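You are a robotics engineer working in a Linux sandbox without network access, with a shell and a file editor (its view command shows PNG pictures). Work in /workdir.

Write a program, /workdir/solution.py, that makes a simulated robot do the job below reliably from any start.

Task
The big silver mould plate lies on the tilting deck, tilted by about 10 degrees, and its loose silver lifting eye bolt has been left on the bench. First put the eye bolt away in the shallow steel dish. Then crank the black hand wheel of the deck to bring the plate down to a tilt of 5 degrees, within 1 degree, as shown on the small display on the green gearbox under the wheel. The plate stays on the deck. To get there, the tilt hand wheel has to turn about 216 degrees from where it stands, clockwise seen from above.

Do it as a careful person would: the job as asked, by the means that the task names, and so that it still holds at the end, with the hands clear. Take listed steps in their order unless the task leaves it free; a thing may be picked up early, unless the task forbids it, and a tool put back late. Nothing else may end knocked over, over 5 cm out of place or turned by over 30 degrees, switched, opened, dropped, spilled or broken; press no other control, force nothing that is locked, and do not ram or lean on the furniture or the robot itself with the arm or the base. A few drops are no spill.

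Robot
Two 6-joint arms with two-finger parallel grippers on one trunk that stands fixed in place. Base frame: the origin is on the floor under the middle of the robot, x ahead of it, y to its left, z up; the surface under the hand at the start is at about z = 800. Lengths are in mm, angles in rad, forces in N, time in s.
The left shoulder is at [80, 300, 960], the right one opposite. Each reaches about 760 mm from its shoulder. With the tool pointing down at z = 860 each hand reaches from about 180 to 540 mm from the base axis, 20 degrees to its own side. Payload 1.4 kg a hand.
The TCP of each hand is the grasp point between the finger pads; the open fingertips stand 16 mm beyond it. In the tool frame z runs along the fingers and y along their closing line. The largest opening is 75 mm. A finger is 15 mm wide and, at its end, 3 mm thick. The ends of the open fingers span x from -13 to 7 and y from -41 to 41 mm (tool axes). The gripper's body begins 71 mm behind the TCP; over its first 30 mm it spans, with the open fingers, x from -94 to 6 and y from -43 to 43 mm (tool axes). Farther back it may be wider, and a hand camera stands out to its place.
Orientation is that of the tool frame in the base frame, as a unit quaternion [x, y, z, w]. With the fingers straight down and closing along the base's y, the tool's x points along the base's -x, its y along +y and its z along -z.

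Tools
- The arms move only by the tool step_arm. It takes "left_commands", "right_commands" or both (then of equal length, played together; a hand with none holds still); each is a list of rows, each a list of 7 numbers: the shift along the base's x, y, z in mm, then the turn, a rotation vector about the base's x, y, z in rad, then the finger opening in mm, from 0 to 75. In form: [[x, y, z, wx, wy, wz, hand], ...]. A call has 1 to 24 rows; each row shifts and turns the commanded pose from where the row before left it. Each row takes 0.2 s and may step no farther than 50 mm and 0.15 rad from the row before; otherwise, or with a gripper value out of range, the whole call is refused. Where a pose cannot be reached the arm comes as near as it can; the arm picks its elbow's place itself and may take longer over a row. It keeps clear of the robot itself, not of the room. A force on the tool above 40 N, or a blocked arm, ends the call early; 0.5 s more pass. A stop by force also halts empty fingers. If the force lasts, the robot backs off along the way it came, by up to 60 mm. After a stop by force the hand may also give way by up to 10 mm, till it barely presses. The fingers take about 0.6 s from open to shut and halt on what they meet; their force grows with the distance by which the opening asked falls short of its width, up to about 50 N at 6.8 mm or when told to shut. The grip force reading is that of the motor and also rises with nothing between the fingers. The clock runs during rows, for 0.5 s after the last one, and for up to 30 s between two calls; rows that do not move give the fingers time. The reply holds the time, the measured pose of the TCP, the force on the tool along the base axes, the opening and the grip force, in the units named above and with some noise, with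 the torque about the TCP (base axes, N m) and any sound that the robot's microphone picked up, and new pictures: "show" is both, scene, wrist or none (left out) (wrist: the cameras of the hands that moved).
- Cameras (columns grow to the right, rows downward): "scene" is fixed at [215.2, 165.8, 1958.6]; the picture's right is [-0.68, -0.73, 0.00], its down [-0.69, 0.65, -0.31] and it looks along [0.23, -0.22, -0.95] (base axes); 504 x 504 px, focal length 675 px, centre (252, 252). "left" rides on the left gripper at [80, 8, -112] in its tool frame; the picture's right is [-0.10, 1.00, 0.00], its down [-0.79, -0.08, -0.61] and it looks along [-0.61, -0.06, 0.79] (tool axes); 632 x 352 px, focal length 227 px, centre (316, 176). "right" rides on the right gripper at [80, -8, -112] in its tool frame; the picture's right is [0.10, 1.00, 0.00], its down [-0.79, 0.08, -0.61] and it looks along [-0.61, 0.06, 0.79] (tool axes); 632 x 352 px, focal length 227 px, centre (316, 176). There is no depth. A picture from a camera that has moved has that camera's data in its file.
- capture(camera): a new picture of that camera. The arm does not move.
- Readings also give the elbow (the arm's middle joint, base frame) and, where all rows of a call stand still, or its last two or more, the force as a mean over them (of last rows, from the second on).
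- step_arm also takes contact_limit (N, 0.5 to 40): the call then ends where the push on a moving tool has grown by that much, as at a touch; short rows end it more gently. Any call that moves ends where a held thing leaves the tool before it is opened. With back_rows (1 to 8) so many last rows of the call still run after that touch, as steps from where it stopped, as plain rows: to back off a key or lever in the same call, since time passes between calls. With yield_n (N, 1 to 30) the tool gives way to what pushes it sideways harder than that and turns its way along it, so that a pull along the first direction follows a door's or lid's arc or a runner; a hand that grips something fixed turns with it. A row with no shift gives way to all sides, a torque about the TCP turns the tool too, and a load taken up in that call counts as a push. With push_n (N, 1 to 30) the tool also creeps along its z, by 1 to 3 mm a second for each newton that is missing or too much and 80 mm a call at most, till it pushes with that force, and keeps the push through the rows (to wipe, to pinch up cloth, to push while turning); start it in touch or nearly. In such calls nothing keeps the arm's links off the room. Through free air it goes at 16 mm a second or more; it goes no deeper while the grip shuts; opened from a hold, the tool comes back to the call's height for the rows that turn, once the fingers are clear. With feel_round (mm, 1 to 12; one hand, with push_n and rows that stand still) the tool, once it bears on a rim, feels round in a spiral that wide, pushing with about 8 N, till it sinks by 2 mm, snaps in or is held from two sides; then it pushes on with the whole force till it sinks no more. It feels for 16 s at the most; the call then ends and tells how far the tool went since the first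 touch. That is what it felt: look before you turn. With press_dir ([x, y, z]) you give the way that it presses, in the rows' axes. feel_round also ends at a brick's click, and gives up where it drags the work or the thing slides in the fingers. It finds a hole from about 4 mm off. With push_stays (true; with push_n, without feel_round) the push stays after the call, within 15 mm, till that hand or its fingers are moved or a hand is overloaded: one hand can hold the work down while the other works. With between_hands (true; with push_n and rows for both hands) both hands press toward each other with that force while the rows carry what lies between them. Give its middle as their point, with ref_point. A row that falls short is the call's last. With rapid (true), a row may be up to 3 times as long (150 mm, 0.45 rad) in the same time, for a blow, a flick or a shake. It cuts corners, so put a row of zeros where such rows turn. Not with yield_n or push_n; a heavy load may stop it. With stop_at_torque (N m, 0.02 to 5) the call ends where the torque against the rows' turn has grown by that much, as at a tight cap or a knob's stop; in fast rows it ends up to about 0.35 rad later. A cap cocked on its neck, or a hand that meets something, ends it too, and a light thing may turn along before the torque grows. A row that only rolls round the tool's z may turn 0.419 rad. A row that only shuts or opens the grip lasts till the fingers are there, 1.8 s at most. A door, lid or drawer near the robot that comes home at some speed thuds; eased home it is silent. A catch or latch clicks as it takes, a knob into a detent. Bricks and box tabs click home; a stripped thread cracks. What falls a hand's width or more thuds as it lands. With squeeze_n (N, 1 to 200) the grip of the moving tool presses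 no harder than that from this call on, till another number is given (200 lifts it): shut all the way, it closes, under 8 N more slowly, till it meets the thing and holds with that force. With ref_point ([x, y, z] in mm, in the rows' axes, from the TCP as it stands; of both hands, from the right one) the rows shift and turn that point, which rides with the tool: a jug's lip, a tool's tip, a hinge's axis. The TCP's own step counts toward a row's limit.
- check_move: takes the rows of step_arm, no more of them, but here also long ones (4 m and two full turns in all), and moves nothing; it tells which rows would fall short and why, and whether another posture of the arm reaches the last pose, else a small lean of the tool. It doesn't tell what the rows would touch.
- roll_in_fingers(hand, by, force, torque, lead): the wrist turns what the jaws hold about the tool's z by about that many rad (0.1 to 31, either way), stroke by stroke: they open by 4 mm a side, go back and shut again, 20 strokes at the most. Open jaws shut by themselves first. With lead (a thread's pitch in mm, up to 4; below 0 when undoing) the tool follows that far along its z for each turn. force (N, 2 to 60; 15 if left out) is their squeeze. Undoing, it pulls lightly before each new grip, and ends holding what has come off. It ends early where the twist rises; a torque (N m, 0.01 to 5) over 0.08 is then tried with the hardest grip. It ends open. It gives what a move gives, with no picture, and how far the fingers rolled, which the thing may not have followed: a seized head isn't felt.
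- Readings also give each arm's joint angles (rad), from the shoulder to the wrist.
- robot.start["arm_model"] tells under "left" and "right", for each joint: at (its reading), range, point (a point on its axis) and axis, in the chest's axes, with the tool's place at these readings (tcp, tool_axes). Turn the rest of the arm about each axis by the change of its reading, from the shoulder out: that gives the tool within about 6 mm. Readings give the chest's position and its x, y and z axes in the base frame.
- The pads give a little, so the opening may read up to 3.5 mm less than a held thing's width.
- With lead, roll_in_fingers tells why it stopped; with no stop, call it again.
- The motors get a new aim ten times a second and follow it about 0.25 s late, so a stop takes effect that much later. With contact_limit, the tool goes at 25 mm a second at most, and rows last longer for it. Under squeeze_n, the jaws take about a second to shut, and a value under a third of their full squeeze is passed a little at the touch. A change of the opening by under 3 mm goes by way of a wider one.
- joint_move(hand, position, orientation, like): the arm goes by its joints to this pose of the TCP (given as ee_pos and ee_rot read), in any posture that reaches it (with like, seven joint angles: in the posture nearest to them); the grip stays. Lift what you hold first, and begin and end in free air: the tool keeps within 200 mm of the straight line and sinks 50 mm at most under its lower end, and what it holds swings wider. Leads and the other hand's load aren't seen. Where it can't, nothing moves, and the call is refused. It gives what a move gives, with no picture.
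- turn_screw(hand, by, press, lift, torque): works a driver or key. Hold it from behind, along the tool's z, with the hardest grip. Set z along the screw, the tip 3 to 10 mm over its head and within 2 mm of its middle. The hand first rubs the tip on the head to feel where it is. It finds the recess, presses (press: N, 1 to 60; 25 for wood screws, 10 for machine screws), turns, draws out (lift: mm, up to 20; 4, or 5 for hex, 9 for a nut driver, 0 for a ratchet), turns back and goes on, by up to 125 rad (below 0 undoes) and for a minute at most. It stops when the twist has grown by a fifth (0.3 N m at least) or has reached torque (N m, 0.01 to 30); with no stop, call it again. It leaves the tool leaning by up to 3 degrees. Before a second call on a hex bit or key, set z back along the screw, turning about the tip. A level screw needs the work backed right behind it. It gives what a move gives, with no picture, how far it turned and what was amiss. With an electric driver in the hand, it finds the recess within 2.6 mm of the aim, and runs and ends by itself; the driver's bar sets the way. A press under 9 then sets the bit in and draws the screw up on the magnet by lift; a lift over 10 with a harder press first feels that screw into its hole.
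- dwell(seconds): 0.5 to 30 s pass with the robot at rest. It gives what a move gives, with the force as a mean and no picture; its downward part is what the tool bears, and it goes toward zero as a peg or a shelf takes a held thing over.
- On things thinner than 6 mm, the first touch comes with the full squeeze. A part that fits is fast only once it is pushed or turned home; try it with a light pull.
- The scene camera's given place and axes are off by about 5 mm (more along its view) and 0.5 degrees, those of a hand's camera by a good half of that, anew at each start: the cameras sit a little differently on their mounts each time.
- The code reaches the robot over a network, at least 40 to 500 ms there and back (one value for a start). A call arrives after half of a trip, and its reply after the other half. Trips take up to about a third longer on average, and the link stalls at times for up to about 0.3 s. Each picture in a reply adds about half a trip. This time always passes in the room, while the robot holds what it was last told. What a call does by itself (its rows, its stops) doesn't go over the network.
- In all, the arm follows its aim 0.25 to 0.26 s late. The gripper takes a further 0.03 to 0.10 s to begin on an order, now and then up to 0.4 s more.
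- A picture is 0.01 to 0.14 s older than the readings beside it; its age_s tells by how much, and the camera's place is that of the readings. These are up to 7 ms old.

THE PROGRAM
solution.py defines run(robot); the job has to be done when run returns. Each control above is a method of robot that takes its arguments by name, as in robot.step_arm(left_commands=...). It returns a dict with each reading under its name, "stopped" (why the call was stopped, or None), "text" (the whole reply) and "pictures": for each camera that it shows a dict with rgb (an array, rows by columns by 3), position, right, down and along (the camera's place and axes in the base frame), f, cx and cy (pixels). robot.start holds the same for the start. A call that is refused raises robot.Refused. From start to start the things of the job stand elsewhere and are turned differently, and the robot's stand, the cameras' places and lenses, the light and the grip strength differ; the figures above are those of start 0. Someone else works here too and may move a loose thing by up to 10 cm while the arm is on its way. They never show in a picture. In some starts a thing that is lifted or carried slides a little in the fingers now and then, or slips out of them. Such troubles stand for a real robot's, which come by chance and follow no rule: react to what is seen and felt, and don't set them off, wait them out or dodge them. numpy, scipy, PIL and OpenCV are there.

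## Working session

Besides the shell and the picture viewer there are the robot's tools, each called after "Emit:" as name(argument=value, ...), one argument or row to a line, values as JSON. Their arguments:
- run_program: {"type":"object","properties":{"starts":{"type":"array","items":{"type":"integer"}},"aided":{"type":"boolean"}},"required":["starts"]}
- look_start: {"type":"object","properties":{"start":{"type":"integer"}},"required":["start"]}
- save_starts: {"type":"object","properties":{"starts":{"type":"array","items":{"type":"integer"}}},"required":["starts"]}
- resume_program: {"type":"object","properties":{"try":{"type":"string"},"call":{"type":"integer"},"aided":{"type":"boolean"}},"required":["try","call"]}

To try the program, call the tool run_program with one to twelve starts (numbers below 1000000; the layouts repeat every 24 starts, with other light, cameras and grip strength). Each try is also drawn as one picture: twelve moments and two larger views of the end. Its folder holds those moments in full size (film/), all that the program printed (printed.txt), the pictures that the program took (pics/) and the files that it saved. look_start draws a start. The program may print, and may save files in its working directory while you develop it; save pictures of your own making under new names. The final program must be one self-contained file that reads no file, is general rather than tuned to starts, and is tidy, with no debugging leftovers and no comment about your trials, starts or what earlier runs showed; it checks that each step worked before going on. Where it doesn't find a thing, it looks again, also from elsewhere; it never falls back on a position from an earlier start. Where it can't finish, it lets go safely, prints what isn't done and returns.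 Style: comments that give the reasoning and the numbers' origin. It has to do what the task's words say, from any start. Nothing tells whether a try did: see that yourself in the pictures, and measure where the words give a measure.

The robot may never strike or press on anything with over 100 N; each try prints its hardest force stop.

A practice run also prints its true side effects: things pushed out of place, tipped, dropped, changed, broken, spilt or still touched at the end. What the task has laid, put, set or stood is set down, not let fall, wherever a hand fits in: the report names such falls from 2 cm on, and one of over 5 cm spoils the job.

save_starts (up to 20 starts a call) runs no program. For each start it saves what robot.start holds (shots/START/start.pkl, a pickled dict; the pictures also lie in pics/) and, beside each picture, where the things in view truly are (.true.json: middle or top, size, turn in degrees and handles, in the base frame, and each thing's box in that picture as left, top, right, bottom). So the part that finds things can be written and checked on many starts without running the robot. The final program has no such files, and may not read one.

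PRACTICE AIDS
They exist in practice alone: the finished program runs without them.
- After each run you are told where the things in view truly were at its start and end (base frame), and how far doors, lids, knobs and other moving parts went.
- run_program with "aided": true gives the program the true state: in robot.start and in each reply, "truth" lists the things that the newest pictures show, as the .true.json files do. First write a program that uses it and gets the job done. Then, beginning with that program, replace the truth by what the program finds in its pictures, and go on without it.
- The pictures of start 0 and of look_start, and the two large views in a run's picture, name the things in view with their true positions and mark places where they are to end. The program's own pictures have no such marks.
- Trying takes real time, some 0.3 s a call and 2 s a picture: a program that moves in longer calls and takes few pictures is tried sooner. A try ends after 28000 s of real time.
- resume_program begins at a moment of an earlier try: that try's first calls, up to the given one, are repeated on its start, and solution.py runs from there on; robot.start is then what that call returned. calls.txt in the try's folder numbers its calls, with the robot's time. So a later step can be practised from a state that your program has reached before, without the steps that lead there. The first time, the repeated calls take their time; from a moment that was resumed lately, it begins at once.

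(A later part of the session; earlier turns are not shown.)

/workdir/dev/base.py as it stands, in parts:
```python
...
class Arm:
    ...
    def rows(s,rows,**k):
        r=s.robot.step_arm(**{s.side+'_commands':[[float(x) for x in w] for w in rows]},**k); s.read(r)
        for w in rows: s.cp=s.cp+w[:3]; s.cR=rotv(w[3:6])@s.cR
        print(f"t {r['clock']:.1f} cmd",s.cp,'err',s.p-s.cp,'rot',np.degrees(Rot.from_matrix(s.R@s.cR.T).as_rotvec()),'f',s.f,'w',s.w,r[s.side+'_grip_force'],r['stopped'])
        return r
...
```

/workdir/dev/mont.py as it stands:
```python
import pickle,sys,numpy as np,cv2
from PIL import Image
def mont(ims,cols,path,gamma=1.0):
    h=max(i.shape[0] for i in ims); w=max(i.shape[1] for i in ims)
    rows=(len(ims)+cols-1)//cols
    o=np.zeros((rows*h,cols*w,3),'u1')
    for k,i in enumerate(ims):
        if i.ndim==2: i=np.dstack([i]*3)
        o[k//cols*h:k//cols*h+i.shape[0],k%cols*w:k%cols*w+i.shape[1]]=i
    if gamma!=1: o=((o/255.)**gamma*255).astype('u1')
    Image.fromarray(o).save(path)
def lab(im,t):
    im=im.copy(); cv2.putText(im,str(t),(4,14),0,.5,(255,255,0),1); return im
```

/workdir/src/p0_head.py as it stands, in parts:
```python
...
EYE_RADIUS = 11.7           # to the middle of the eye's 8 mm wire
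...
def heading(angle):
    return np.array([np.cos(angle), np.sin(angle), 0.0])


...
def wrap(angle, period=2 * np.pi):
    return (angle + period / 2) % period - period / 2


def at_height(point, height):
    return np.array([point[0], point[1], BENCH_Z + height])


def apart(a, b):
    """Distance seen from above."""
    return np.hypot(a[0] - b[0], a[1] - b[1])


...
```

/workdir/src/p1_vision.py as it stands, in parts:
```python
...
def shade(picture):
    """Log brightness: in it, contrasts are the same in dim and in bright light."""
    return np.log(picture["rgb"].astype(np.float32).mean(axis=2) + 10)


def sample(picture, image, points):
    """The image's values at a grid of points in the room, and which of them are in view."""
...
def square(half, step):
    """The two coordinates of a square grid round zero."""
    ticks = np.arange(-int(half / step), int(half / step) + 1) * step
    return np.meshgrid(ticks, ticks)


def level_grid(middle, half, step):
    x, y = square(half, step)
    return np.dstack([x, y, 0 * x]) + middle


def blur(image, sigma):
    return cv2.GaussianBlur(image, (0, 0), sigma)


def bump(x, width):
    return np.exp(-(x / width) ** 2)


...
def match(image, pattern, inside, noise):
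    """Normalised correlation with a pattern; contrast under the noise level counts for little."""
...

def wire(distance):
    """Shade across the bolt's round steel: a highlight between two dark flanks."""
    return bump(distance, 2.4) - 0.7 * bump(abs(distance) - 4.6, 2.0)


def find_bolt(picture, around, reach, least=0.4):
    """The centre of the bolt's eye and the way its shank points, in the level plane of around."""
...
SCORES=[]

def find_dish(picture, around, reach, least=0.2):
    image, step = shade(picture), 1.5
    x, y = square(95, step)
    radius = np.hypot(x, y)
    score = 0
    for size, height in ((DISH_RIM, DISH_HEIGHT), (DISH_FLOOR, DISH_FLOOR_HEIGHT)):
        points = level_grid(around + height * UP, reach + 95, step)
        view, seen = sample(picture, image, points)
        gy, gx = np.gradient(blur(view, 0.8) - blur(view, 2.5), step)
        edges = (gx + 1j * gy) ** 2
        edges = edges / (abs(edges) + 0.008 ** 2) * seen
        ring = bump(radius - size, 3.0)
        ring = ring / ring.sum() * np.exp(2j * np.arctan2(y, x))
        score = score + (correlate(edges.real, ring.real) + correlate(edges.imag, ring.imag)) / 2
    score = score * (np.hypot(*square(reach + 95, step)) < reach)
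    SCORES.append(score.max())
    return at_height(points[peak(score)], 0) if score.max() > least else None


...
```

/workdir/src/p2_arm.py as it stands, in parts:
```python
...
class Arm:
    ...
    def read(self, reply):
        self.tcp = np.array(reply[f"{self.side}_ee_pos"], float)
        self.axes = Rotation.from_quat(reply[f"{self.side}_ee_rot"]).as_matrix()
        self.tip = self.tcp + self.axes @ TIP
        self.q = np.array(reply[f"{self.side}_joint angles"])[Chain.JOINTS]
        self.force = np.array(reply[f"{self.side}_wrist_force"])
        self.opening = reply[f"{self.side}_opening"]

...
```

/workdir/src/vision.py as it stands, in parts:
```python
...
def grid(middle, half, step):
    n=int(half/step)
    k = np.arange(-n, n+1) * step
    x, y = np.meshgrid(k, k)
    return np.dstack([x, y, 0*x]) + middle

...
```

Emit:
save_starts(
  starts=[44,45,46,47,48,49,50,51,52,53,54,55,56,57,58,59,60,61,62,63],
)

```text
shots/44: start.pkl, pics/000_scene.true.json, pics/000_right.true.json, pics/000_left.true.json
shots/45: start.pkl, pics/000_scene.true.json, pics/000_right.true.json, pics/000_left.true.json
shots/46: start.pkl, pics/000_scene.true.json, pics/000_right.true.json, pics/000_left.true.json
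shots/47: start.pkl, pics/000_scene.true.json, pics/000_right.true.json, pics/000_left.true.json
shots/48: start.pkl, pics/000_scene.true.json, pics/000_right.true.json, pics/000_left.true.json
shots/49: start.pkl, pics/000_scene.true.json, pics/000_right.true.json, pics/000_left.true.json
shots/50: start.pkl, pics/000_scene.true.json, pics/000_right.true.json, pics/000_left.true.json
shots/51: start.pkl, pics/000_scene.true.json, pics/000_right.true.json, pics/000_left.true.json
shots/52: start.pkl, pics/000_scene.true.json, pics/000_right.true.json, pics/000_left.true.json
shots/53: start.pkl, pics/000_scene.true.json, pics/000_right.true.json, pics/000_left.true.json
shots/54: start.pkl, pics/000_scene.true.json, pics/000_right.true.json, pics/000_left.true.json
shots/55: start.pkl, pics/000_scene.true.json, pics/000_right.true.json, pics/000_left.true.json
shots/56: start.pkl, pics/000_scene.true.json, pics/000_right.true.json, pics/000_left.true.json
shots/57: start.pkl, pics/000_scene.true.json, pics/000_right.true.json, pics/000_left.true.json
shots/58: start.pkl, pics/000_scene.true.json, pics/000_right.true.json, pics/000_left.true.json
shots/59: start.pkl, pics/000_scene.true.json, pics/000_right.true.json, pics/000_left.true.json
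shots/60: start.pkl, pics/000_scene.true.json, pics/000_right.true.json, pics/000_left.true.json
shots/61: start.pkl, pics/000_scene.true.json, pics/000_right.true.json, pics/000_left.true.json
shots/62: start.pkl, pics/000_scene.true.json, pics/000_right.true.json, pics/000_left.true.json
shots/63: start.pkl, pics/000_scene.true.json, pics/000_right.true.json, pics/000_left.true.json
```

Emit:
save_starts(
  starts=[64,65,66,67,68,69,70,71,72,73,74,75,76,77,78,79,80,81,82,83],
)

```text
shots/64: start.pkl, pics/000_scene.true.json, pics/000_right.true.json, pics/000_left.true.json
shots/65: start.pkl, pics/000_scene.true.json, pics/000_right.true.json, pics/000_left.true.json
shots/66: start.pkl, pics/000_scene.true.json, pics/000_right.true.json, pics/000_left.true.json
shots/67: start.pkl, pics/000_scene.true.json, pics/000_right.true.json, pics/000_left.true.json
shots/68: start.pkl, pics/000_scene.true.json, pics/000_right.true.json, pics/000_left.true.json
shots/69: start.pkl, pics/000_scene.true.json, pics/000_right.true.json, pics/000_left.true.json
shots/70: start.pkl, pics/000_scene.true.json, pics/000_right.true.json, pics/000_left.true.json
shots/71: start.pkl, pics/000_scene.true.json, pics/000_right.true.json, pics/000_left.true.json
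shots/72: start.pkl, pics/000_scene.true.json, pics/000_right.true.json, pics/000_left.true.json
shots/73: start.pkl, pics/000_scene.true.json, pics/000_right.true.json, pics/000_left.true.json
shots/74: start.pkl, pics/000_scene.true.json, pics/000_right.true.json, pics/000_left.true.json
shots/75: start.pkl, pics/000_scene.true.json, pics/000_right.true.json, pics/000_left.true.json
shots/76: start.pkl, pics/000_scene.true.json, pics/000_right.true.json, pics/000_left.true.json
shots/77: start.pkl, pics/000_scene.true.json, pics/000_right.true.json, pics/000_left.true.json
shots/78: start.pkl, pics/000_scene.true.json, pics/000_right.true.json, pics/000_left.true.json
shots/79: start.pkl, pics/000_scene.true.json, pics/000_right.true.json, pics/000_left.true.json
shots/80: start.pkl, pics/000_scene.true.json, pics/000_right.true.json, pics/000_left.true.json
shots/81: start.pkl, pics/000_scene.true.json, pics/000_right.true.json, pics/000_left.true.json
shots/82: start.pkl, pics/000_scene.true.json, pics/000_right.true.json, pics/000_left.true.json
shots/83: start.pkl, pics/000_scene.true.json, pics/000_right.true.json, pics/000_left.true.json
```

```bash
cd /workdir && cat dev/t4.py; nproc
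```

```text
import sys,json,os,time,pickle
exec(open('src/p0_head.py').read()+open('src/p1_vision.py').read())
np.set_printoptions(precision=0,suppress=True,linewidth=150)
for i in sorted(map(int,os.listdir('shots'))):
    s=pickle.load(open(f'shots/{i}/start.pkl','rb')); p=s['pictures']['scene']
    t={x['name']:x for x in json.load(open(f'shots/{i}/pics/000_scene.true.json'))['things']}
    t0=time.time()
    b=find_bolt(p,at_height((450,-100),5),380,0); d=find_dish(p,at_height((500,-150),0),330,0); tb=t['eye bolt']
    print(i,f'B {SCORES[-2]:.2f}',(b[0]+26.5*heading(b[1])-tb['centre'])[:2],round((np.degrees(b[1])-tb['yaw']+180)%360-180),f'D {SCORES[-1]:.2f}',(d-t['steel parts dish']['centre'])[:2],end=' || ' if i%3<2 else '\n')
2
```

```bash
cd /workdir && cat > dev/b1.py <<'EOF'
import sys,json,os,time,pickle; sys.path.insert(0,'dev')
from mont import *
exec(open('src/p0_head.py').read()+open('src/p1_vision.py').read())
ims=[]
for i in sorted(map(int,os.listdir('shots'))):
    s=pickle.load(open(f'shots/{i}/start.pkl','rb')); p=s['pictures']['scene']
    t={x['name']:x for x in json.load(open(f'shots/{i}/pics/000_scene.true.json'))['things']}
    if 'eye bolt' not in t: print(i,'hidden'); continue
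    tb=t['eye bolt']
    b=find_bolt(p,at_height((450,-100),5),380,0); sc=SCORES[-1]
    bad=apart(b[0]+26.5*heading(b[1]),tb['centre'])>35
    if bad or sc<.62:
        v=sample(p,p['rgb'],level_grid(np.array(tb['centre']),70,.8))[0]
        ims.append(lab(v,f'{i} {sc:.2f} {"BAD" if bad else ""}'))
        if bad: ims.append(lab(sample(p,p['rgb'],level_grid(b[0],70,.8))[0],'hit'))
mont(ims,8,'view/a.png')
EOF
python3 dev/b1.py
```

```text
(no output)
```

View /workdir/view/a.png

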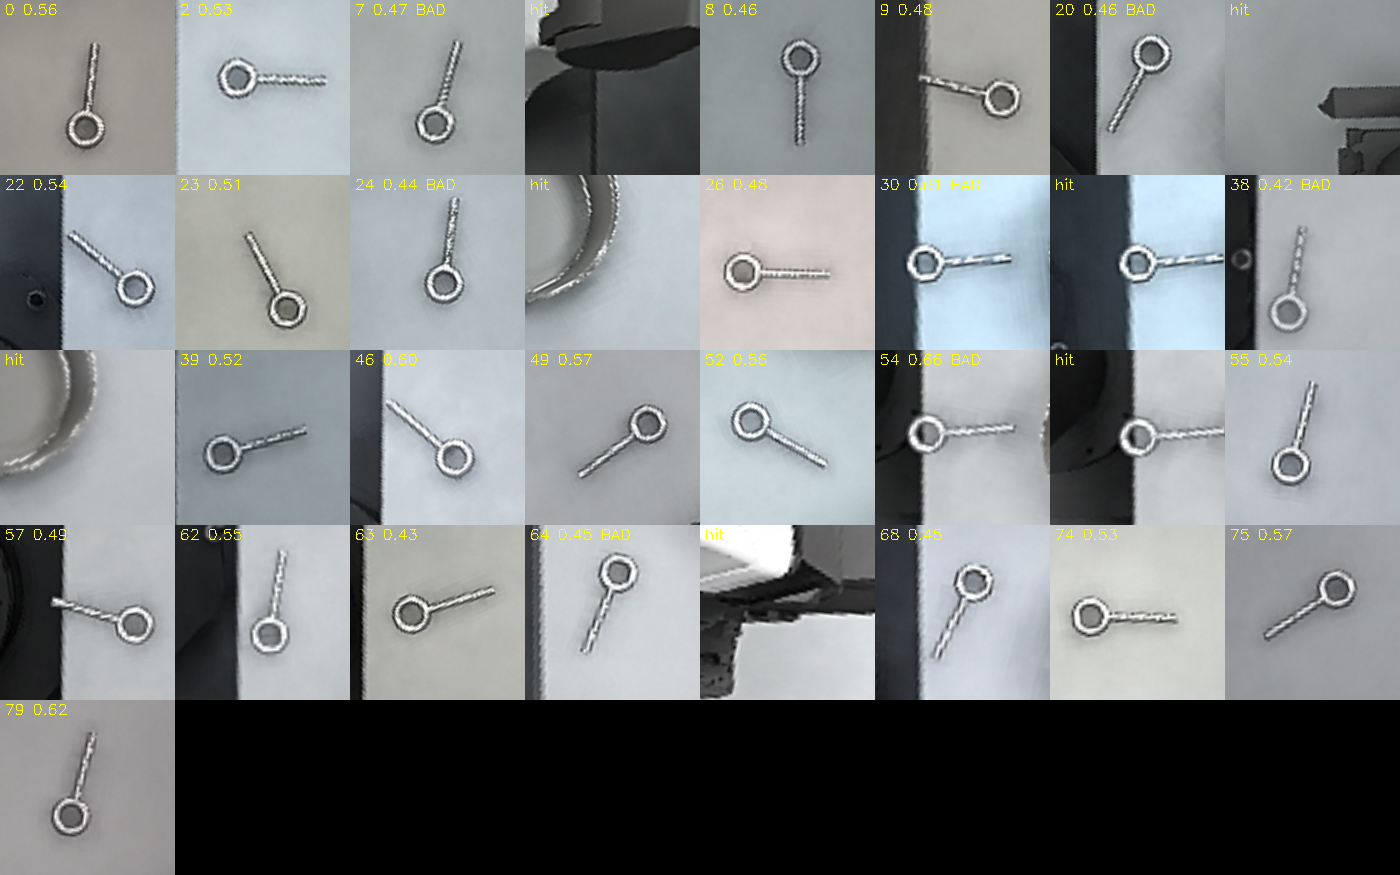

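```bash
cd /workdir && cat > dev/bench.py <<'EOF'
import sys,json,os,time,pickle,glob; sys.path.insert(0,'dev')
from mont import *
exec(open('src/p0_head.py').read()+open('src/p1_vision.py').read())
def onplane(p,u,v,z):
    d=np.array(p['along'])+np.array(p['right'])*(u-p['cx'])/p['f']+np.array(p['down'])*(v-p['cy'])/p['f']
    return np.array(p['position'])+d*(z-p['position'][2])/d[2]
def items():
    "name, camera, picture, truth dict, locals"
    for i in sorted(map(int,os.listdir('shots'))):
        s=pickle.load(open(f'shots/{i}/start.pkl','rb'))
        for c in('scene','right'):
            yield f's{i}',c,s['pictures'][c],{x['name']:x for x in json.load(open(f'shots/{i}/pics/000_{c}.true.json'))['things']},{},'start'
    for f in sorted(glob.glob('runs/*/log.pkl')):
        if f[5:8] in('003','004','016'): continue
        for k,l in enumerate(pickle.load(open(f,'rb'))[1:]):
            if 'truth' not in l[1]: continue
            (c,p),=l[1]['pictures'].items()
            yield f'{f[5:8]}.{f[14:-8]}.{k}',c,p,{x['name']:x for x in l[1]['truth']},l[2],l[0]
def bolt_set():
    out=[]
    for n,c,p,t,loc,tag in items():
        if 'eye bolt' not in t or c=='left' or tag not in('start','survey','stow_bolt','pick_bolt','locate'): continue
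        b=t['eye bolt']; x0,y0,x1,y1=b['box']; H,W=p['rgb'].shape[:2]
        if min(x0,y0,W-x1,H-y1)<3: continue
        if c=='scene': around,reach=at_height((450,-100),5),380
        elif tag=='start':
            continue
        else: around,reach=np.r_[loc['grip'][:2],loc['bench']+5] if 'grip' in loc else at_height(b['centre'],5),160
        pts=level_grid(around,reach+70,1.0); view,seen=sample(p,shade(p),pts)
        mid=onplane(p,(x0+x1)/2,(y0+y1)/2,around[2])
        out.append(dict(n=n,c=c,view=view,seen=seen,reach=reach,mid=(mid-pts[0,0])[:2],yaw=np.radians(b['yaw']),p=p,around=around))
    return out
if __name__=='__main__':
    s=bolt_set(); print(len(s),sum(x['c']=='right' for x in s)); pickle.dump(s,open('/tmp/bolts.pkl','wb'))
EOF
python3 dev/bench.py && cat > dev/b2.py <<'EOF'
from bench import *
S=pickle.load(open('/tmp/bolts.pkl','rb'))
def cands(x,s1=1.,s2=4.,clip=.2,w=2.4,fl=4.6,fw=2.,fa=.7,noise=.02,R=22,N=25):
    wire=lambda d: bump(d,w)-fa*bump(abs(d)-fl,fw)
    view,seen,reach=x['view'],x['seen'],x['reach']
    ridges=np.clip(blur(view,s1)-blur(view,s2),-clip,clip)*seen
    radius=np.hypot(*square(R,1.0))
    eyes=match(ridges,wire(radius-EYE_RADIUS),radius<R,noise)
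    eyes*=(eyes==cv2.dilate(eyes,np.ones((9,9))))&(np.hypot(*square(reach+70,1.0))<reach)
    along,across=np.meshgrid(np.arange(20.,62.,2),np.arange(-12.,13.))
    profile=wire(across)-wire(across).mean()
    yaws=np.radians(np.arange(0.,360.,2))[:,None,None]
    du=along*np.cos(yaws)-across*np.sin(yaws); dv=along*np.sin(yaws)+across*np.cos(yaws)
    out=[]
    for index in np.argsort(-eyes,axis=None)[:N]:
        row,column=np.unravel_index(index,eyes.shape)
        strips=cv2.remap(ridges,(column+du).reshape(len(yaws),-1).astype('f4'),(row+dv).reshape(len(yaws),-1).astype('f4'),cv2.INTER_LINEAR)
        sh=strips@profile.ravel()/profile.size/profile.std()/np.hypot(strips.std(axis=1),noise)
        mid=np.array([column,row])+26.5*np.c_[np.cos(yaws.ravel()),np.sin(yaws.ravel())]
        good=(np.hypot(*(mid-x['mid']).T)<16)&(abs(wrap(yaws.ravel()-x['yaw']))<.3)
        for g in(True,False):
            m=good if g else ~((np.hypot(*(mid-x['mid']).T)<22)&(abs(wrap(yaws.ravel()-x['yaw']))<.5))
            if m.any(): out.append((g,eyes[row,column],sh[m].max()))
    return np.array(out,float)
def ev(ew=.5,show=False,sub=1,**k):
    res=[]
    for x in S[::sub]:
        c=cands(x,**k); sc=np.maximum(c[:,1],0)**ew*np.maximum(c[:,2],0)**(1-ew)
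        t=sc[c[:,0]==1].max(initial=0); f=sc[c[:,0]==0].max(); res.append((t,f,x['c']=='scene'))
        if show and t-f<.15: print(x['n'],x['c'],c[np.argmax(sc*c[:,0])].round(2),c[np.argmax(sc*(1-c[:,0]))].round(2))
    r=np.array(res); o=''
    for s in(1,0):
        q=r[r[:,2]==s]; o+=f' | true min {q[:,0].min():.2f} p10 {np.percentile(q[:,0],10):.2f} false max {q[:,1].max():.2f} p90 {np.percentile(q[:,1],90):.2f} margin {np.sort(q[:,0]-q[:,1])[:3].round(2)}'
    print(ew,k,o,flush=True)
if __name__=='__main__':
    ev(); ev(s1=1.6); ev(s1=1.6,s2=5,w=3,fl=5.5,fw=2.5); ev(s1=2,s2=5,w=3,fl=5.8,fw=2.5,clip=.12); ev(s1=1.6,s2=4,w=2.8,fl=5.2,fw=2.3,clip=.1,noise=.01,ew=.65,show=True)
EOF
time python3 dev/b2.py
```

```text
Traceback (most recent call last):
  File "/workdir/dev/bench.py", line 34, in <module>
    s=bolt_set(); print(len(s),sum(x['c']=='right' for x in s)); pickle.dump(s,open('/tmp/bolts.pkl','wb'))
  File "/workdir/dev/bench.py", line 23, in bolt_set
    b=t['eye bolt']; x0,y0,x1,y1=b['box']; H,W=p['rgb'].shape[:2]
                                 ~^^^^^^^
KeyError: 'box'
python3.13: can't open file '/workdir/dev/b2.py': [Errno 2] No such file or directory

real	0m0.027s
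user	0m0.019s
sys	0m0.008s
```

```bash
cd /workdir && python3 - <<'EOF'
import pickle
log=pickle.load(open('runs/006_start3/log.pkl','rb'))
print(log[4][0],log[4][1]['truth'],log[4][2])
EOF
```

```text
pick_bolt [{'name': 'eye bolt', 'centre': [273.0, 19.0, 804.0], 'size': [85.0, 32.0, 8.0], 'yaw': 146.0, 'tilt': 0, 'foot_top_z': [800.0, 808.0]}, {'name': 'steel parts dish', 'centre': [573.0, -127.0, 821.0], 'size': [150.0, 146.0, 42.0], 'yaw': 78.0, 'tilt': 0, 'foot_top_z': [800.0, 842.0]}, {'name': 'tilt hand wheel', 'centre': [546.0, 105.0, 1021.0], 'handles': [[551.0, 55.0, 1057.0]], 'moves': 'turns', 'axis': [0.0, 0.0, 1.0], 'pivot': [545.0, 115.0, 1002.0], 'now': 455.7, 'shut_open': [0.0, 2160.0]}] {'eye': array([290.34155428, -13.67201191, 805.        ]), 'along': np.float64(2.478367537831948), 'bench': 800.0, 'plan': array([2.53009460e+02, 2.29269090e+01, 8.00000000e+02, 2.54818071e+00,
       3.50000000e-01]), 'height': 24.0, '_': 1, 'grip': array([258.03311338,  11.57010858, 805.        ]), 'planned_along': np.float64(2.548180707911721), 'yaw': np.float64(2.478367537831948), 'target': array([258.03311338,  11.57010858, 824.        ]), 'miss': array([  2.6915591 ,  -8.75787951, -60.32568119]), 'lengthwise': np.float64(-7.5128665373076835), 'sideways': np.float64(5.244213986230479)}
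```

```bash
cd /workdir && python3 - <<'EOF'
s=open('dev/bench.py').read()
s=s.replace("""b=t['eye bolt']; x0,y0,x1,y1=b['box']; H,W=p['rgb'].shape[:2]
        if min(x0,y0,W-x1,H-y1)<3: continue
""","""b=t['eye bolt']
""").replace("mid=onplane(p,(x0+x1)/2,(y0+y1)/2,around[2])","r=np.array(b['centre'])-p['position']; mid=p['position']+r*((around[2]-p['position'][2])/r[2] if c=='scene' else 1)")
open('dev/bench.py','w').write(s)
EOF
python3 dev/bench.py && cat > dev/b2.py <<'EOF'
from bench import *
S=pickle.load(open('/tmp/bolts.pkl','rb'))
def cands(x,s1=1.,s2=4.,clip=.2,w=2.4,fl=4.6,fw=2.,fa=.7,noise=.02,R=22,N=25):
    wire=lambda d: bump(d,w)-fa*bump(abs(d)-fl,fw)
    view,seen,reach=x['view'],x['seen'],x['reach']
    ridges=np.clip(blur(view,s1)-blur(view,s2),-clip,clip)*seen
    radius=np.hypot(*square(R,1.0))
    eyes=match(ridges,wire(radius-EYE_RADIUS),radius<R,noise)
    eyes*=(eyes==cv2.dilate(eyes,np.ones((9,9))))&(np.hypot(*square(reach+70,1.0))<reach)
    along,across=np.meshgrid(np.arange(20.,62.,2),np.arange(-12.,13.))
    profile=wire(across)-wire(across).mean()
    yaws=np.radians(np.arange(0.,360.,2))[:,None,None]
    du=along*np.cos(yaws)-across*np.sin(yaws); dv=along*np.sin(yaws)+across*np.cos(yaws)
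    out=[]
    for index in np.argsort(-eyes,axis=None)[:N]:
        row,column=np.unravel_index(index,eyes.shape)
        strips=cv2.remap(ridges,(column+du).reshape(len(yaws),-1).astype('f4'),(row+dv).reshape(len(yaws),-1).astype('f4'),cv2.INTER_LINEAR)
        sh=strips@profile.ravel()/profile.size/profile.std()/np.hypot(strips.std(axis=1),noise)
        mid=np.array([column,row])+26.5*np.c_[np.cos(yaws.ravel()),np.sin(yaws.ravel())]
        good=(np.hypot(*(mid-x['mid']).T)<35)&(abs(wrap(yaws.ravel()-x['yaw']))<.3)
        for g in(True,False):
            m=good if g else ~((np.hypot(*(mid-x['mid']).T)<40)&(abs(wrap(yaws.ravel()-x['yaw']))<.5))
            if m.any(): out.append((g,eyes[row,column],sh[m].max()))
    return np.array(out,float)
def ev(ew=.5,show=False,sub=1,**k):
    res=[]
    for x in S[::sub]:
        c=cands(x,**k); sc=np.maximum(c[:,1],0)**ew*np.maximum(c[:,2],0)**(1-ew)
        t=sc[c[:,0]==1].max(initial=0); f=sc[c[:,0]==0].max(); res.append((t,f,x['c']=='scene'))
        if show and t-f<.15: print(x['n'],x['c'],c[np.argmax(sc*c[:,0])].round(2),c[np.argmax(sc*(1-c[:,0]))].round(2))
    r=np.array(res); o=''
    for s in(1,0):
        q=r[r[:,2]==s]; o+=f' | true min {q[:,0].min():.2f} p10 {np.percentile(q[:,0],10):.2f} false max {q[:,1].max():.2f} p90 {np.percentile(q[:,1],90):.2f} margin {np.sort(q[:,0]-q[:,1])[:3].round(2)}'
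    print(ew,k,'\n   ',o,flush=True)
if __name__=='__main__':
    ev(); ev(s1=1.6); ev(s1=1.6,s2=5,w=3,fl=5.5,fw=2.5); ev(s1=2,s2=5,w=3,fl=5.8,fw=2.5,clip=.12); ev(s1=1.6,s2=4,w=2.8,fl=5.2,fw=2.3,clip=.1,noise=.01,ew=.65,show=True)
EOF
time python3 dev/b2.py
```

```text
132 27
0.5 {} 
     | true min 0.31 p10 0.49 false max 0.65 p90 0.47 margin [-0.12 -0.1  -0.05] | true min 0.40 p10 0.47 false max 0.52 p90 0.51 margin [-0.03  0.02  0.05]
0.5 {'s1': 1.6} 
     | true min 0.34 p10 0.52 false max 0.65 p90 0.47 margin [-0.13 -0.09 -0.07] | true min 0.40 p10 0.46 false max 0.51 p90 0.50 margin [-0.02  0.02  0.03]
0.5 {'s1': 1.6, 's2': 5, 'w': 3, 'fl': 5.5, 'fw': 2.5} 
     | true min 0.23 p10 0.34 false max 0.67 p90 0.52 margin [-0.25 -0.24 -0.22] | true min 0.39 p10 0.50 false max 0.59 p90 0.55 margin [-0.11 -0.1   0.05]
0.5 {'s1': 2, 's2': 5, 'w': 3, 'fl': 5.8, 'fw': 2.5, 'clip': 0.12} 
     | true min 0.22 p10 0.35 false max 0.64 p90 0.52 margin [-0.29 -0.24 -0.23] | true min 0.39 p10 0.49 false max 0.59 p90 0.53 margin [-0.11 -0.11  0.04]
s0 scene [1.   0.69 0.29] [0.   0.45 0.45]
s2 scene [1.   0.59 0.33] [0.   0.32 0.75]
s6 scene [1.   0.77 0.78] [0.   0.77 0.55]
s7 scene [1.   0.55 0.22] [0.   0.38 0.68]
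s8 scene [1.   0.54 0.17] [0.   0.41 0.55]
s9 scene [1.   0.58 0.31] [0.   0.34 0.61]
s20 scene [1.   0.58 0.13] [0.   0.36 0.58]
s22 scene [1.   0.58 0.39] [0.   0.53 0.33]
s23 scene [1.   0.46 0.35] [0.   0.34 0.63]
s24 scene [1.   0.59 0.2 ] [0.   0.55 0.32]
s26 scene [1.   0.58 0.13] [0.   0.42 0.55]
s30 scene [1.   0.6  0.33] [0.   0.6  0.58]
s32 scene [1.   0.71 0.49] [0.   0.39 0.67]
s38 scene [1.   0.74 0.13] [0.   0.74 0.15]
s39 scene [1.   0.63 0.28] [0.   0.36 0.57]
s46 scene [1.   0.62 0.46] [0.   0.41 0.56]
s47 scene [1.   0.68 0.46] [0.   0.4  0.58]
s49 scene [1.   0.54 0.43] [0.   0.34 0.65]
s52 scene [1.   0.47 0.53] [0.   0.41 0.62]
s54 scene [1.   0.65 0.56] [0.   0.65 0.64]
s55 scene [1.   0.62 0.31] [0.   0.38 0.54]
s57 scene [1.   0.64 0.24] [0.   0.37 0.61]
s62 scene [1.   0.69 0.28] [0.   0.36 0.67]
s63 scene [1.   0.39 0.24] [0.   0.52 0.29]
s64 scene [1.   0.53 0.12] [0.   0.36 0.6 ]
s68 scene [1.   0.49 0.16] [0.   0.33 0.69]
s74 scene [1.   0.53 0.36] [0.   0.38 0.54]
s78 scene [1.   0.66 0.42] [0.   0.66 0.59]
s79 scene [1.   0.65 0.46] [0.   0.4  0.56]
006.22.0 scene [1.   0.58 0.36] [0.   0.51 0.34]
006.22.1 scene [1.   0.58 0.35] [0.   0.51 0.33]
006.22.5 right [1.   0.35 0.72] [0.   0.32 0.46]
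006.5.2 right [1.   0.38 0.9 ] [0.   0.31 0.51]
006.5.4 right [1.   0.3  0.81] [0.   0.31 0.59]
006.5.5 right [1.   0.48 0.75] [0.   0.39 0.54]
006.5.7 right [1.   0.36 0.35] [0.   0.43 0.6 ]
006.5.11 right [1.   0.35 0.36] [0.   0.35 0.64]
006.6.0 scene [1.   0.77 0.73] [0.   0.77 0.54]
006.6.1 scene [1.   0.77 0.73] [0.   0.77 0.55]
006.6.2 right [1.   0.59 0.89] [0.   0.59 0.57]
006.6.3 right [1.   0.66 0.87] [0.   0.66 0.5 ]
006.6.4 right [1.   0.57 0.78] [0.   0.57 0.42]
006.6.5 right [1.   0.69 0.7 ] [0.   0.69 0.48]
015.22.0 scene [1.   0.58 0.36] [0.   0.51 0.34]
015.6.0 scene [1.   0.77 0.73] [0.   0.77 0.54]
0.65 {'s1': 1.6, 's2': 4, 'w': 2.8, 'fl': 5.2, 'fw': 2.3, 'clip': 0.1, 'noise': 0.01} 
     | true min 0.32 p10 0.46 false max 0.68 p90 0.47 margin [-0.12 -0.11 -0.11] | true min 0.35 p10 0.44 false max 0.60 p90 0.58 margin [-0.13 -0.08  0.04]
real	1m56.973s
user	1m51.302s
sys	0m5.747s
```

```bash
cd /workdir && cat > dev/b3.py <<'EOF'
from bench import *
S=pickle.load(open('/tmp/bolts.pkl','rb'))
ims=[]
for x in S:
    if x['n'] in 's20 s30 s63 s6 s1 s38 006.5.7 006.5.11 006.22.5 006.5.2 006.6.5 006.3.10 006.6.12 006.18.4'.split():
        u,v=x['mid'].astype(int); sl=np.s_[max(v-75,0):v+75,max(u-75,0):u+75]
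        view=x['view']
        u8=np.clip((view-2.3)*78,0,255).astype('u1'); d=view-(cv2.medianBlur(u8,23)/78+2.3).astype('f4')
        e=blur(np.clip(abs(d),0,.25),1.5)
        ims+=[lab(np.dstack([np.clip(np.exp(view[sl])-10,0,255).astype('u1')]*3),x['n']),np.clip(128+d[sl]*400,0,255).astype('u1'),np.clip(e[sl]*1000,0,255).astype('u1')]
mont(ims,9,'view/a.png')
EOF
python3 dev/b3.py
```

```text
(no output)
```

View /workdir/view/a.png

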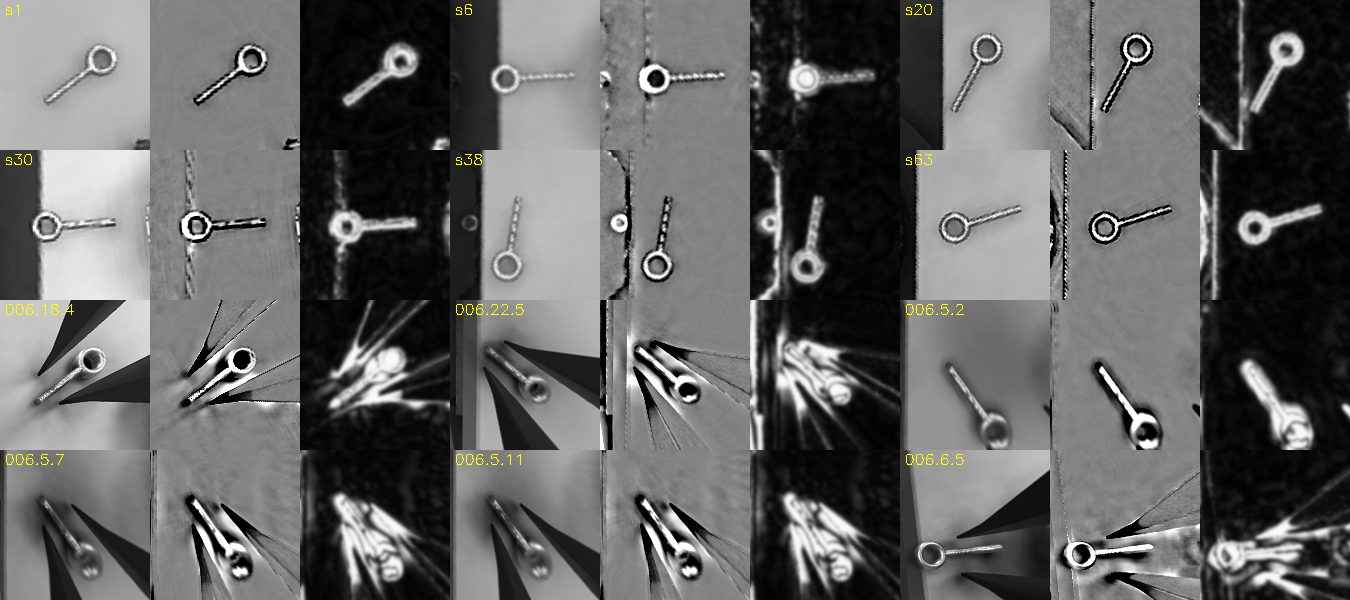

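```bash
cd /workdir && cat > dev/b2.py <<'EOF'
from bench import *
S=pickle.load(open('/tmp/bolts.pkl','rb'))
def cands(x,s1=1.,s2=4.,clip=.2,w=2.4,fl=4.6,fw=2.,fa=.7,noise=.02,R=22,N=14,ks=(1,),half=False,W=10,ke=(1,)):
    wire=lambda d: bump(d,w)-fa*bump(abs(d)-fl,fw)
    view,seen,reach=x['view'],x['seen'],x['reach']
    ridges=np.clip(blur(view,s1)-blur(view,s2),-clip,clip)*seen
    radius=np.hypot(*square(R,1.0))
    eyes=np.max([match(ridges,wire((radius-EYE_RADIUS)/k),radius<R,noise) for k in ke],0)
    eyes*=(eyes==cv2.dilate(eyes,np.ones((9,9))))&(np.hypot(*square(reach+70,1.0))<reach)
    along,across=np.meshgrid(np.arange(20.,64.,2),np.arange(-W,W+1.))
    yaws=np.radians(np.arange(0.,360.,2))[:,None,None]
    du=along*np.cos(yaws)-across*np.sin(yaws); dv=along*np.sin(yaws)+across*np.cos(yaws)
    out=[]; rows,cols=np.nonzero(eyes>0); o=np.argsort(-eyes[rows,cols])[:N]
    for row,column in zip(rows[o],cols[o]):
        strips=cv2.remap(ridges,(column+du).reshape(len(yaws),-1).astype('f4'),(row+dv).reshape(len(yaws),-1).astype('f4'),cv2.INTER_LINEAR)
        shs=[]
        for k in ks:
            hs=[]
            for m in ([across.ravel()<=0,across.ravel()>=0] if half else [across.ravel()<99]):
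                pr=wire(across/k).ravel()[m]; pr=(pr-pr.mean())/pr.std()/pr.size
                hs.append(strips[:,m]@pr/np.hypot(strips[:,m].std(axis=1),noise))
            shs.append(np.min(hs,0))
        sh=np.max(shs,0)
        mid=np.array([column,row])+26.5*np.c_[np.cos(yaws.ravel()),np.sin(yaws.ravel())]
        good=(np.hypot(*(mid-x['mid']).T)<35)&(abs(wrap(yaws.ravel()-x['yaw']))<.3)
        for g in(True,False):
            m=good if g else ~((np.hypot(*(mid-x['mid']).T)<40)&(abs(wrap(yaws.ravel()-x['yaw']))<.5))
            if m.any(): out.append((g,eyes[row,column],sh[m].max()))
    return np.array(out,float)
def ev(ew=.5,show=False,sub=1,**k):
    res=[]
    for x in S[::sub]:
        c=cands(x,**k); sc=np.maximum(c[:,1],0)**ew*np.maximum(c[:,2],0)**(1-ew)
        t=sc[c[:,0]==1].max(initial=0); f=sc[c[:,0]==0].max(); res.append((t,f,x['c']=='scene'))
        if show and (t-f<.15 or t<.5 or f>.48): print(x['n'],x['c'],c[np.argmax(sc*c[:,0])].round(2),c[np.argmax(sc*(1-c[:,0]))].round(2))
    r=np.array(res); o=''
    for s in(1,0):
        q=r[r[:,2]==s]; o+=f' | true min {q[:,0].min():.2f} p10 {np.percentile(q[:,0],10):.2f} false max {q[:,1].max():.2f} p90 {np.percentile(q[:,1],90):.2f} margin {np.sort(q[:,0]-q[:,1])[:3].round(2)}'
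    print(ew,k,'\n   ',o,flush=True)
if __name__=='__main__':
    exec(sys.argv[1])
EOF
time python3 dev/b2.py "ev(ks=(.7,1));ev(ks=(.7,1),half=True);ev(ks=(.75,),half=True);ev(ks=(.65,.9),half=True,s2=3,ke=(.9,));ev(ks=(.65,.9),half=True,s2=2.5,s1=1.2,clip=.1,noise=.01);ev(ks=(.7,1),half=True,fa=1,ke=(.85,1.1),show=True)"
```

```text
0.5 {'ks': (0.7, 1)} 
     | true min 0.56 p10 0.63 false max 0.66 p90 0.48 margin [0.   0.07 0.09] | true min 0.33 p10 0.48 false max 0.53 p90 0.51 margin [-0.1  -0.06  0.05]
0.5 {'ks': (0.7, 1), 'half': True} 
     | true min 0.50 p10 0.61 false max 0.69 p90 0.50 margin [-0.08  0.01  0.02] | true min 0.34 p10 0.49 false max 0.58 p90 0.56 margin [-0.11 -0.08  0.03]
0.5 {'ks': (0.75,), 'half': True} 
     | true min 0.45 p10 0.58 false max 0.59 p90 0.44 margin [0.   0.03 0.09] | true min 0.27 p10 0.42 false max 0.50 p90 0.47 margin [-0.12 -0.11 -0.02]
0.5 {'ks': (0.65, 0.9), 'half': True, 's2': 3, 'ke': (0.9,)} 
     | true min 0.59 p10 0.68 false max 0.71 p90 0.49 margin [-0.    0.03  0.09] | true min 0.39 p10 0.44 false max 0.61 p90 0.54 margin [0.02 0.03 0.07]
0.5 {'ks': (0.65, 0.9), 'half': True, 's2': 2.5, 's1': 1.2, 'clip': 0.1, 'noise': 0.01} 
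     | true min 0.51 p10 0.63 false max 0.72 p90 0.51 margin [-0.    0.03  0.05] | true min 0.41 p10 0.47 false max 0.60 p90 0.53 margin [-0.    0.    0.03]
s6 scene [1.   0.78 0.67] [0.   0.78 0.54]
s7 scene [1.   0.78 0.73] [0.   0.36 0.66]
s9 scene [1.   0.75 0.57] [0.   0.32 0.74]
s22 scene [1.   0.79 0.83] [0.   0.32 0.75]
s30 scene [1.   0.69 0.53] [0.   0.69 0.6 ]
s32 scene [1.   0.86 0.83] [0.   0.37 0.62]
s34 scene [1.   0.82 0.85] [0.   0.34 0.68]
s36 scene [1.   0.8  0.76] [0.   0.32 0.72]
s40 scene [1.   0.8  0.74] [0.   0.33 0.71]
s47 scene [1.   0.83 0.81] [0.   0.36 0.69]
s54 scene [1.   0.66 0.87] [0.   0.66 0.66]
s55 scene [1.   0.82 0.66] [0.   0.35 0.71]
s73 scene [1.   0.79 0.85] [0.   0.34 0.69]
s78 scene [1.   0.74 0.67] [0.   0.74 0.55]
s81 scene [1.   0.85 0.68] [0.   0.33 0.73]
006.22.5 right [1.   0.31 0.83] [0.   0.27 0.78]
006.3.4 right [1.   0.71 0.89] [0.   0.71 0.4 ]
006.4.3 right [1.   0.73 0.84] [0.   0.73 0.37]
006.5.4 right [1.   0.27 0.75] [0.   0.26 0.67]
006.5.5 right [1.   0.45 0.76] [0.   0.29 0.67]
006.5.7 right [1.   0.35 0.32] [0.   0.35 0.54]
006.5.9 right [1.   0.65 0.81] [0.   0.65 0.38]
006.5.11 right [1.   0.33 0.33] [0.   0.28 0.58]
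006.6.0 scene [1.   0.78 0.69] [0.   0.78 0.55]
006.6.1 scene [1.   0.78 0.69] [0.   0.78 0.55]
006.6.2 right [1.   0.59 0.93] [0.   0.59 0.49]
006.6.3 right [1.   0.66 0.89] [0.   0.66 0.44]
006.6.5 right [1.   0.69 0.81] [0.   0.69 0.45]
015.6.0 scene [1.   0.78 0.69] [0.   0.78 0.55]
0.5 {'ks': (0.7, 1), 'half': True, 'fa': 1, 'ke': (0.85, 1.1)} 
     | true min 0.61 p10 0.69 false max 0.66 p90 0.49 margin [-0.04  0.06  0.07] | true min 0.33 p10 0.49 false max 0.56 p90 0.54 margin [-0.1  -0.07  0.03]
real	2m6.105s
user	2m0.441s
sys	0m5.815s
```

```bash
cd /workdir && python3 - <<'EOF'
s=open('dev/b2.py').read()
s=s.replace("ke=(1,)):","ke=(1,),obl=0,end=0):")
s=s.replace("    eyes=np.max([match(ridges,wire((radius-EYE_RADIUS)/k),radius<R,noise) for k in ke],0)\n","""    if obl:
        ray=x['around']-x['p']['position']; ray=ray/np.linalg.norm(ray)*obl
        ring=np.array([EYE_RADIUS*heading(a) for a in np.arange(0,6.28,.08)])
        off=level_grid(np.zeros(3),32,1.)[:,:,None]-ring
        dist=np.sqrt(np.maximum((off**2).sum(3)-(off@ray)**2,0)).min(2)
        eyes=np.max([match(ridges,wire(dist/k),dist<R-EYE_RADIUS,noise) for k in ke],0)
    else: eyes=np.max([match(ridges,wire((radius-EYE_RADIUS)/k),radius<R,noise) for k in ke],0)
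""")
s=s.replace("        shs=[]\n","""        shs=[]
        far=cv2.remap(ridges,(column+du+56*np.cos(yaws)).reshape(len(yaws),-1).astype('f4'),(row+dv+56*np.sin(yaws)).reshape(len(yaws),-1).astype('f4'),cv2.INTER_LINEAR)
""").replace("hs.append(strips[:,m]@pr/np.hypot","hs.append((strips[:,m]@pr-end*np.maximum(far[:,m]@pr,0))/np.hypot")
open('dev/b2.py','w').write(s)
EOF
time python3 dev/b2.py "ev(ks=(.65,.9),s2=3,ke=(.9,),obl=1,end=.5);ev(ks=(.65,.9),s2=3,ke=(.9,),obl=.85,end=.5,half=True);ev(ks=(.65,.9),s2=3,ke=(.9,),obl=0,end=.5);ev(ks=(.65,.9),s2=3,ke=(.9,),obl=1,end=.5,R=20,fa=1,ew=.6,show=True)"
```

```text
0.5 {'ks': (0.65, 0.9), 's2': 3, 'ke': (0.9,), 'obl': 1, 'end': 0.5} 
     | true min 0.60 p10 0.68 false max 0.64 p90 0.45 margin [0.09 0.1  0.1 ] | true min 0.42 p10 0.46 false max 0.48 p90 0.46 margin [0.04 0.06 0.13]
0.5 {'ks': (0.65, 0.9), 's2': 3, 'ke': (0.9,), 'obl': 0.85, 'end': 0.5, 'half': True} 
     | true min 0.59 p10 0.68 false max 0.64 p90 0.49 margin [0.09 0.09 0.1 ] | true min 0.45 p10 0.50 false max 0.59 p90 0.50 margin [0.05 0.09 0.13]
0.5 {'ks': (0.65, 0.9), 's2': 3, 'ke': (0.9,), 'obl': 0, 'end': 0.5} 
     | true min 0.61 p10 0.68 false max 0.64 p90 0.45 margin [0.09 0.1  0.1 ] | true min 0.41 p10 0.45 false max 0.55 p90 0.46 margin [0.03 0.05 0.12]
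s6 scene [1.   0.75 0.71] [0.   0.75 0.34]
s30 scene [1.   0.75 0.62] [0.   0.75 0.37]
s54 scene [1.   0.67 0.84] [0.   0.67 0.6 ]
s74 scene [1.   0.74 0.64] [0.   0.42 0.61]
s78 scene [1.  0.8 0.7] [0.   0.8  0.46]
006.22.4 right [1.   0.37 0.83] [0.   0.28 0.59]
006.22.5 right [1.   0.37 0.82] [0.   0.29 0.5 ]
006.3.4 right [1.   0.57 0.86] [0.   0.57 0.4 ]
006.5.4 right [1.   0.37 0.56] [0.   0.29 0.22]
006.5.5 right [1.   0.33 0.68] [0.   0.26 0.39]
006.5.7 right [1.   0.27 0.69] [0.   0.29 0.49]
006.5.9 right [1.   0.66 0.77] [0.   0.66 0.34]
006.5.11 right [1.   0.28 0.71] [0.   0.24 0.51]
006.6.0 scene [1.   0.75 0.75] [0.   0.75 0.35]
006.6.1 scene [1.   0.75 0.75] [0.   0.75 0.35]
006.6.3 right [1.   0.68 0.84] [0.   0.68 0.31]
015.6.0 scene [1.   0.75 0.75] [0.   0.75 0.35]
0.6 {'ks': (0.65, 0.9), 's2': 3, 'ke': (0.9,), 'obl': 1, 'end': 0.5, 'R': 20, 'fa': 1} 
     | true min 0.65 p10 0.72 false max 0.64 p90 0.47 margin [0.09 0.12 0.13] | true min 0.39 p10 0.44 false max 0.51 p90 0.47 margin [0.03 0.07 0.13]
real	1m27.346s
user	1m23.169s
sys	0m4.284s
```

```bash
cd /workdir && python3 - <<'EOF'
s=open('src/p1_vision.py').read()
i=s.index('def wire('); j=s.index('def find_dish')
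s=s[:i]+'''def wire(distance, width):
    """Shade across round steel of that width: a highlight between two dark flanks."""
    return bump(distance, 0.27 * width) - 0.7 * bump(abs(distance) - 0.52 * width, 0.23 * width)


def find_bolt(picture, around, reach, expected=None):
    """The centre of the bolt's eye and the way its shank points, in the level plane of around,
    or None. A fainter sight is enough where it agrees with the expected one."""
    points = level_grid(around, reach + 70, 1.0)
    view, seen = sample(picture, shade(picture), points)
    ridges = np.clip(blur(view, 1.0) - blur(view, 3.0), -0.2, 0.2) * seen
    radius = np.hypot(*square(22, 1.0))
    eyes = match(ridges, wire(radius - EYE_RADIUS, 8), radius < 22, 0.02)
    eyes *= (eyes == cv2.dilate(eyes, np.ones((9, 9)))) & (np.hypot(*square(reach + 70, 1.0)) < reach)

    along, across = (grid.ravel() for grid in np.meshgrid(np.arange(20, 64, 2), np.arange(-10, 11)))
    profiles = np.array([wire(across, 6), wire(across, 8)]).T       # sharp and soft pictures
    profiles = (profiles - profiles.mean(axis=0)) / profiles.std(axis=0) / len(across)
    yaws = np.radians(np.arange(0.0, 360.0, 2))

    def strips(row, column, farther):
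        spots = column + 1j * row + np.outer(np.exp(1j * yaws), along + farther + 1j * across)
        return cv2.remap(ridges, np.float32(spots.real), np.float32(spots.imag), cv2.INTER_LINEAR)

    best, found = 0.52, None
    for index in np.argsort(-eyes, axis=None)[:15]:
        place = np.unravel_index(index, eyes.shape)
        # A line that goes on beyond the shank's end is an edge of something else.
        near, beyond = strips(*place, 0), strips(*place, 56)
        shanks = (near @ profiles - 0.5 * np.maximum(beyond @ profiles, 0)).max(axis=1)
        score = np.sqrt(np.maximum(eyes[place] * shanks / np.hypot(near.std(axis=1), 0.02), 0))
        if expected and apart(points[place], expected[0]) < 35:
            score += 0.14 * (abs(wrap(yaws - expected[1])) < 0.35)
        if score.max() > best:
            best, found = score.max(), (points[place], yaws[score.argmax()])
    SCORES.append(best)
    return found
SCORES=[]

'''+s[j:]
open('src/p1_vision.py','w').write(s)
EOF
cat > dev/c1.py <<'EOF'
from bench import *
ims=[];sc=[]
for n,c,p,t,loc,tag in items():
    if 'steel parts dish' not in t or c=='left': continue
    d=np.array(t['steel parts dish']['centre'])
    if c=='scene': f=find_dish(p,at_height((500,-150),0),330,0)
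    elif tag=='place_bolt': around=np.r_[d[:2],loc['bench']]; f=find_dish(p,around,130,0)
    else: continue
    if c=='scene': sc.append(SCORES[-1])
    if c=='right' or SCORES[-1]<.42 or apart(f,d)>28:
        z=loc.get('bench',800)
        g=level_grid(np.r_[d[:2],z+42],140,1.4); v=sample(p,p['rgb'],g)[0].copy()
        cv2.circle(v,tuple(((f[:2]-g[0,0,:2])/1.4).astype(int).tolist()),int(74/1.4),(255,0,0),1)
        ims.append(lab(v,f'{n} {SCORES[-1]:.2f} {apart(f,d):.0f}'))
print(len(ims),np.percentile(sc,[0,10,50,90]).round(2)); mont(ims[:49],7,'view/a.png')
EOF
python3 dev/c1.py
```

```text
29 [0.45 0.51 0.57 0.64]
```

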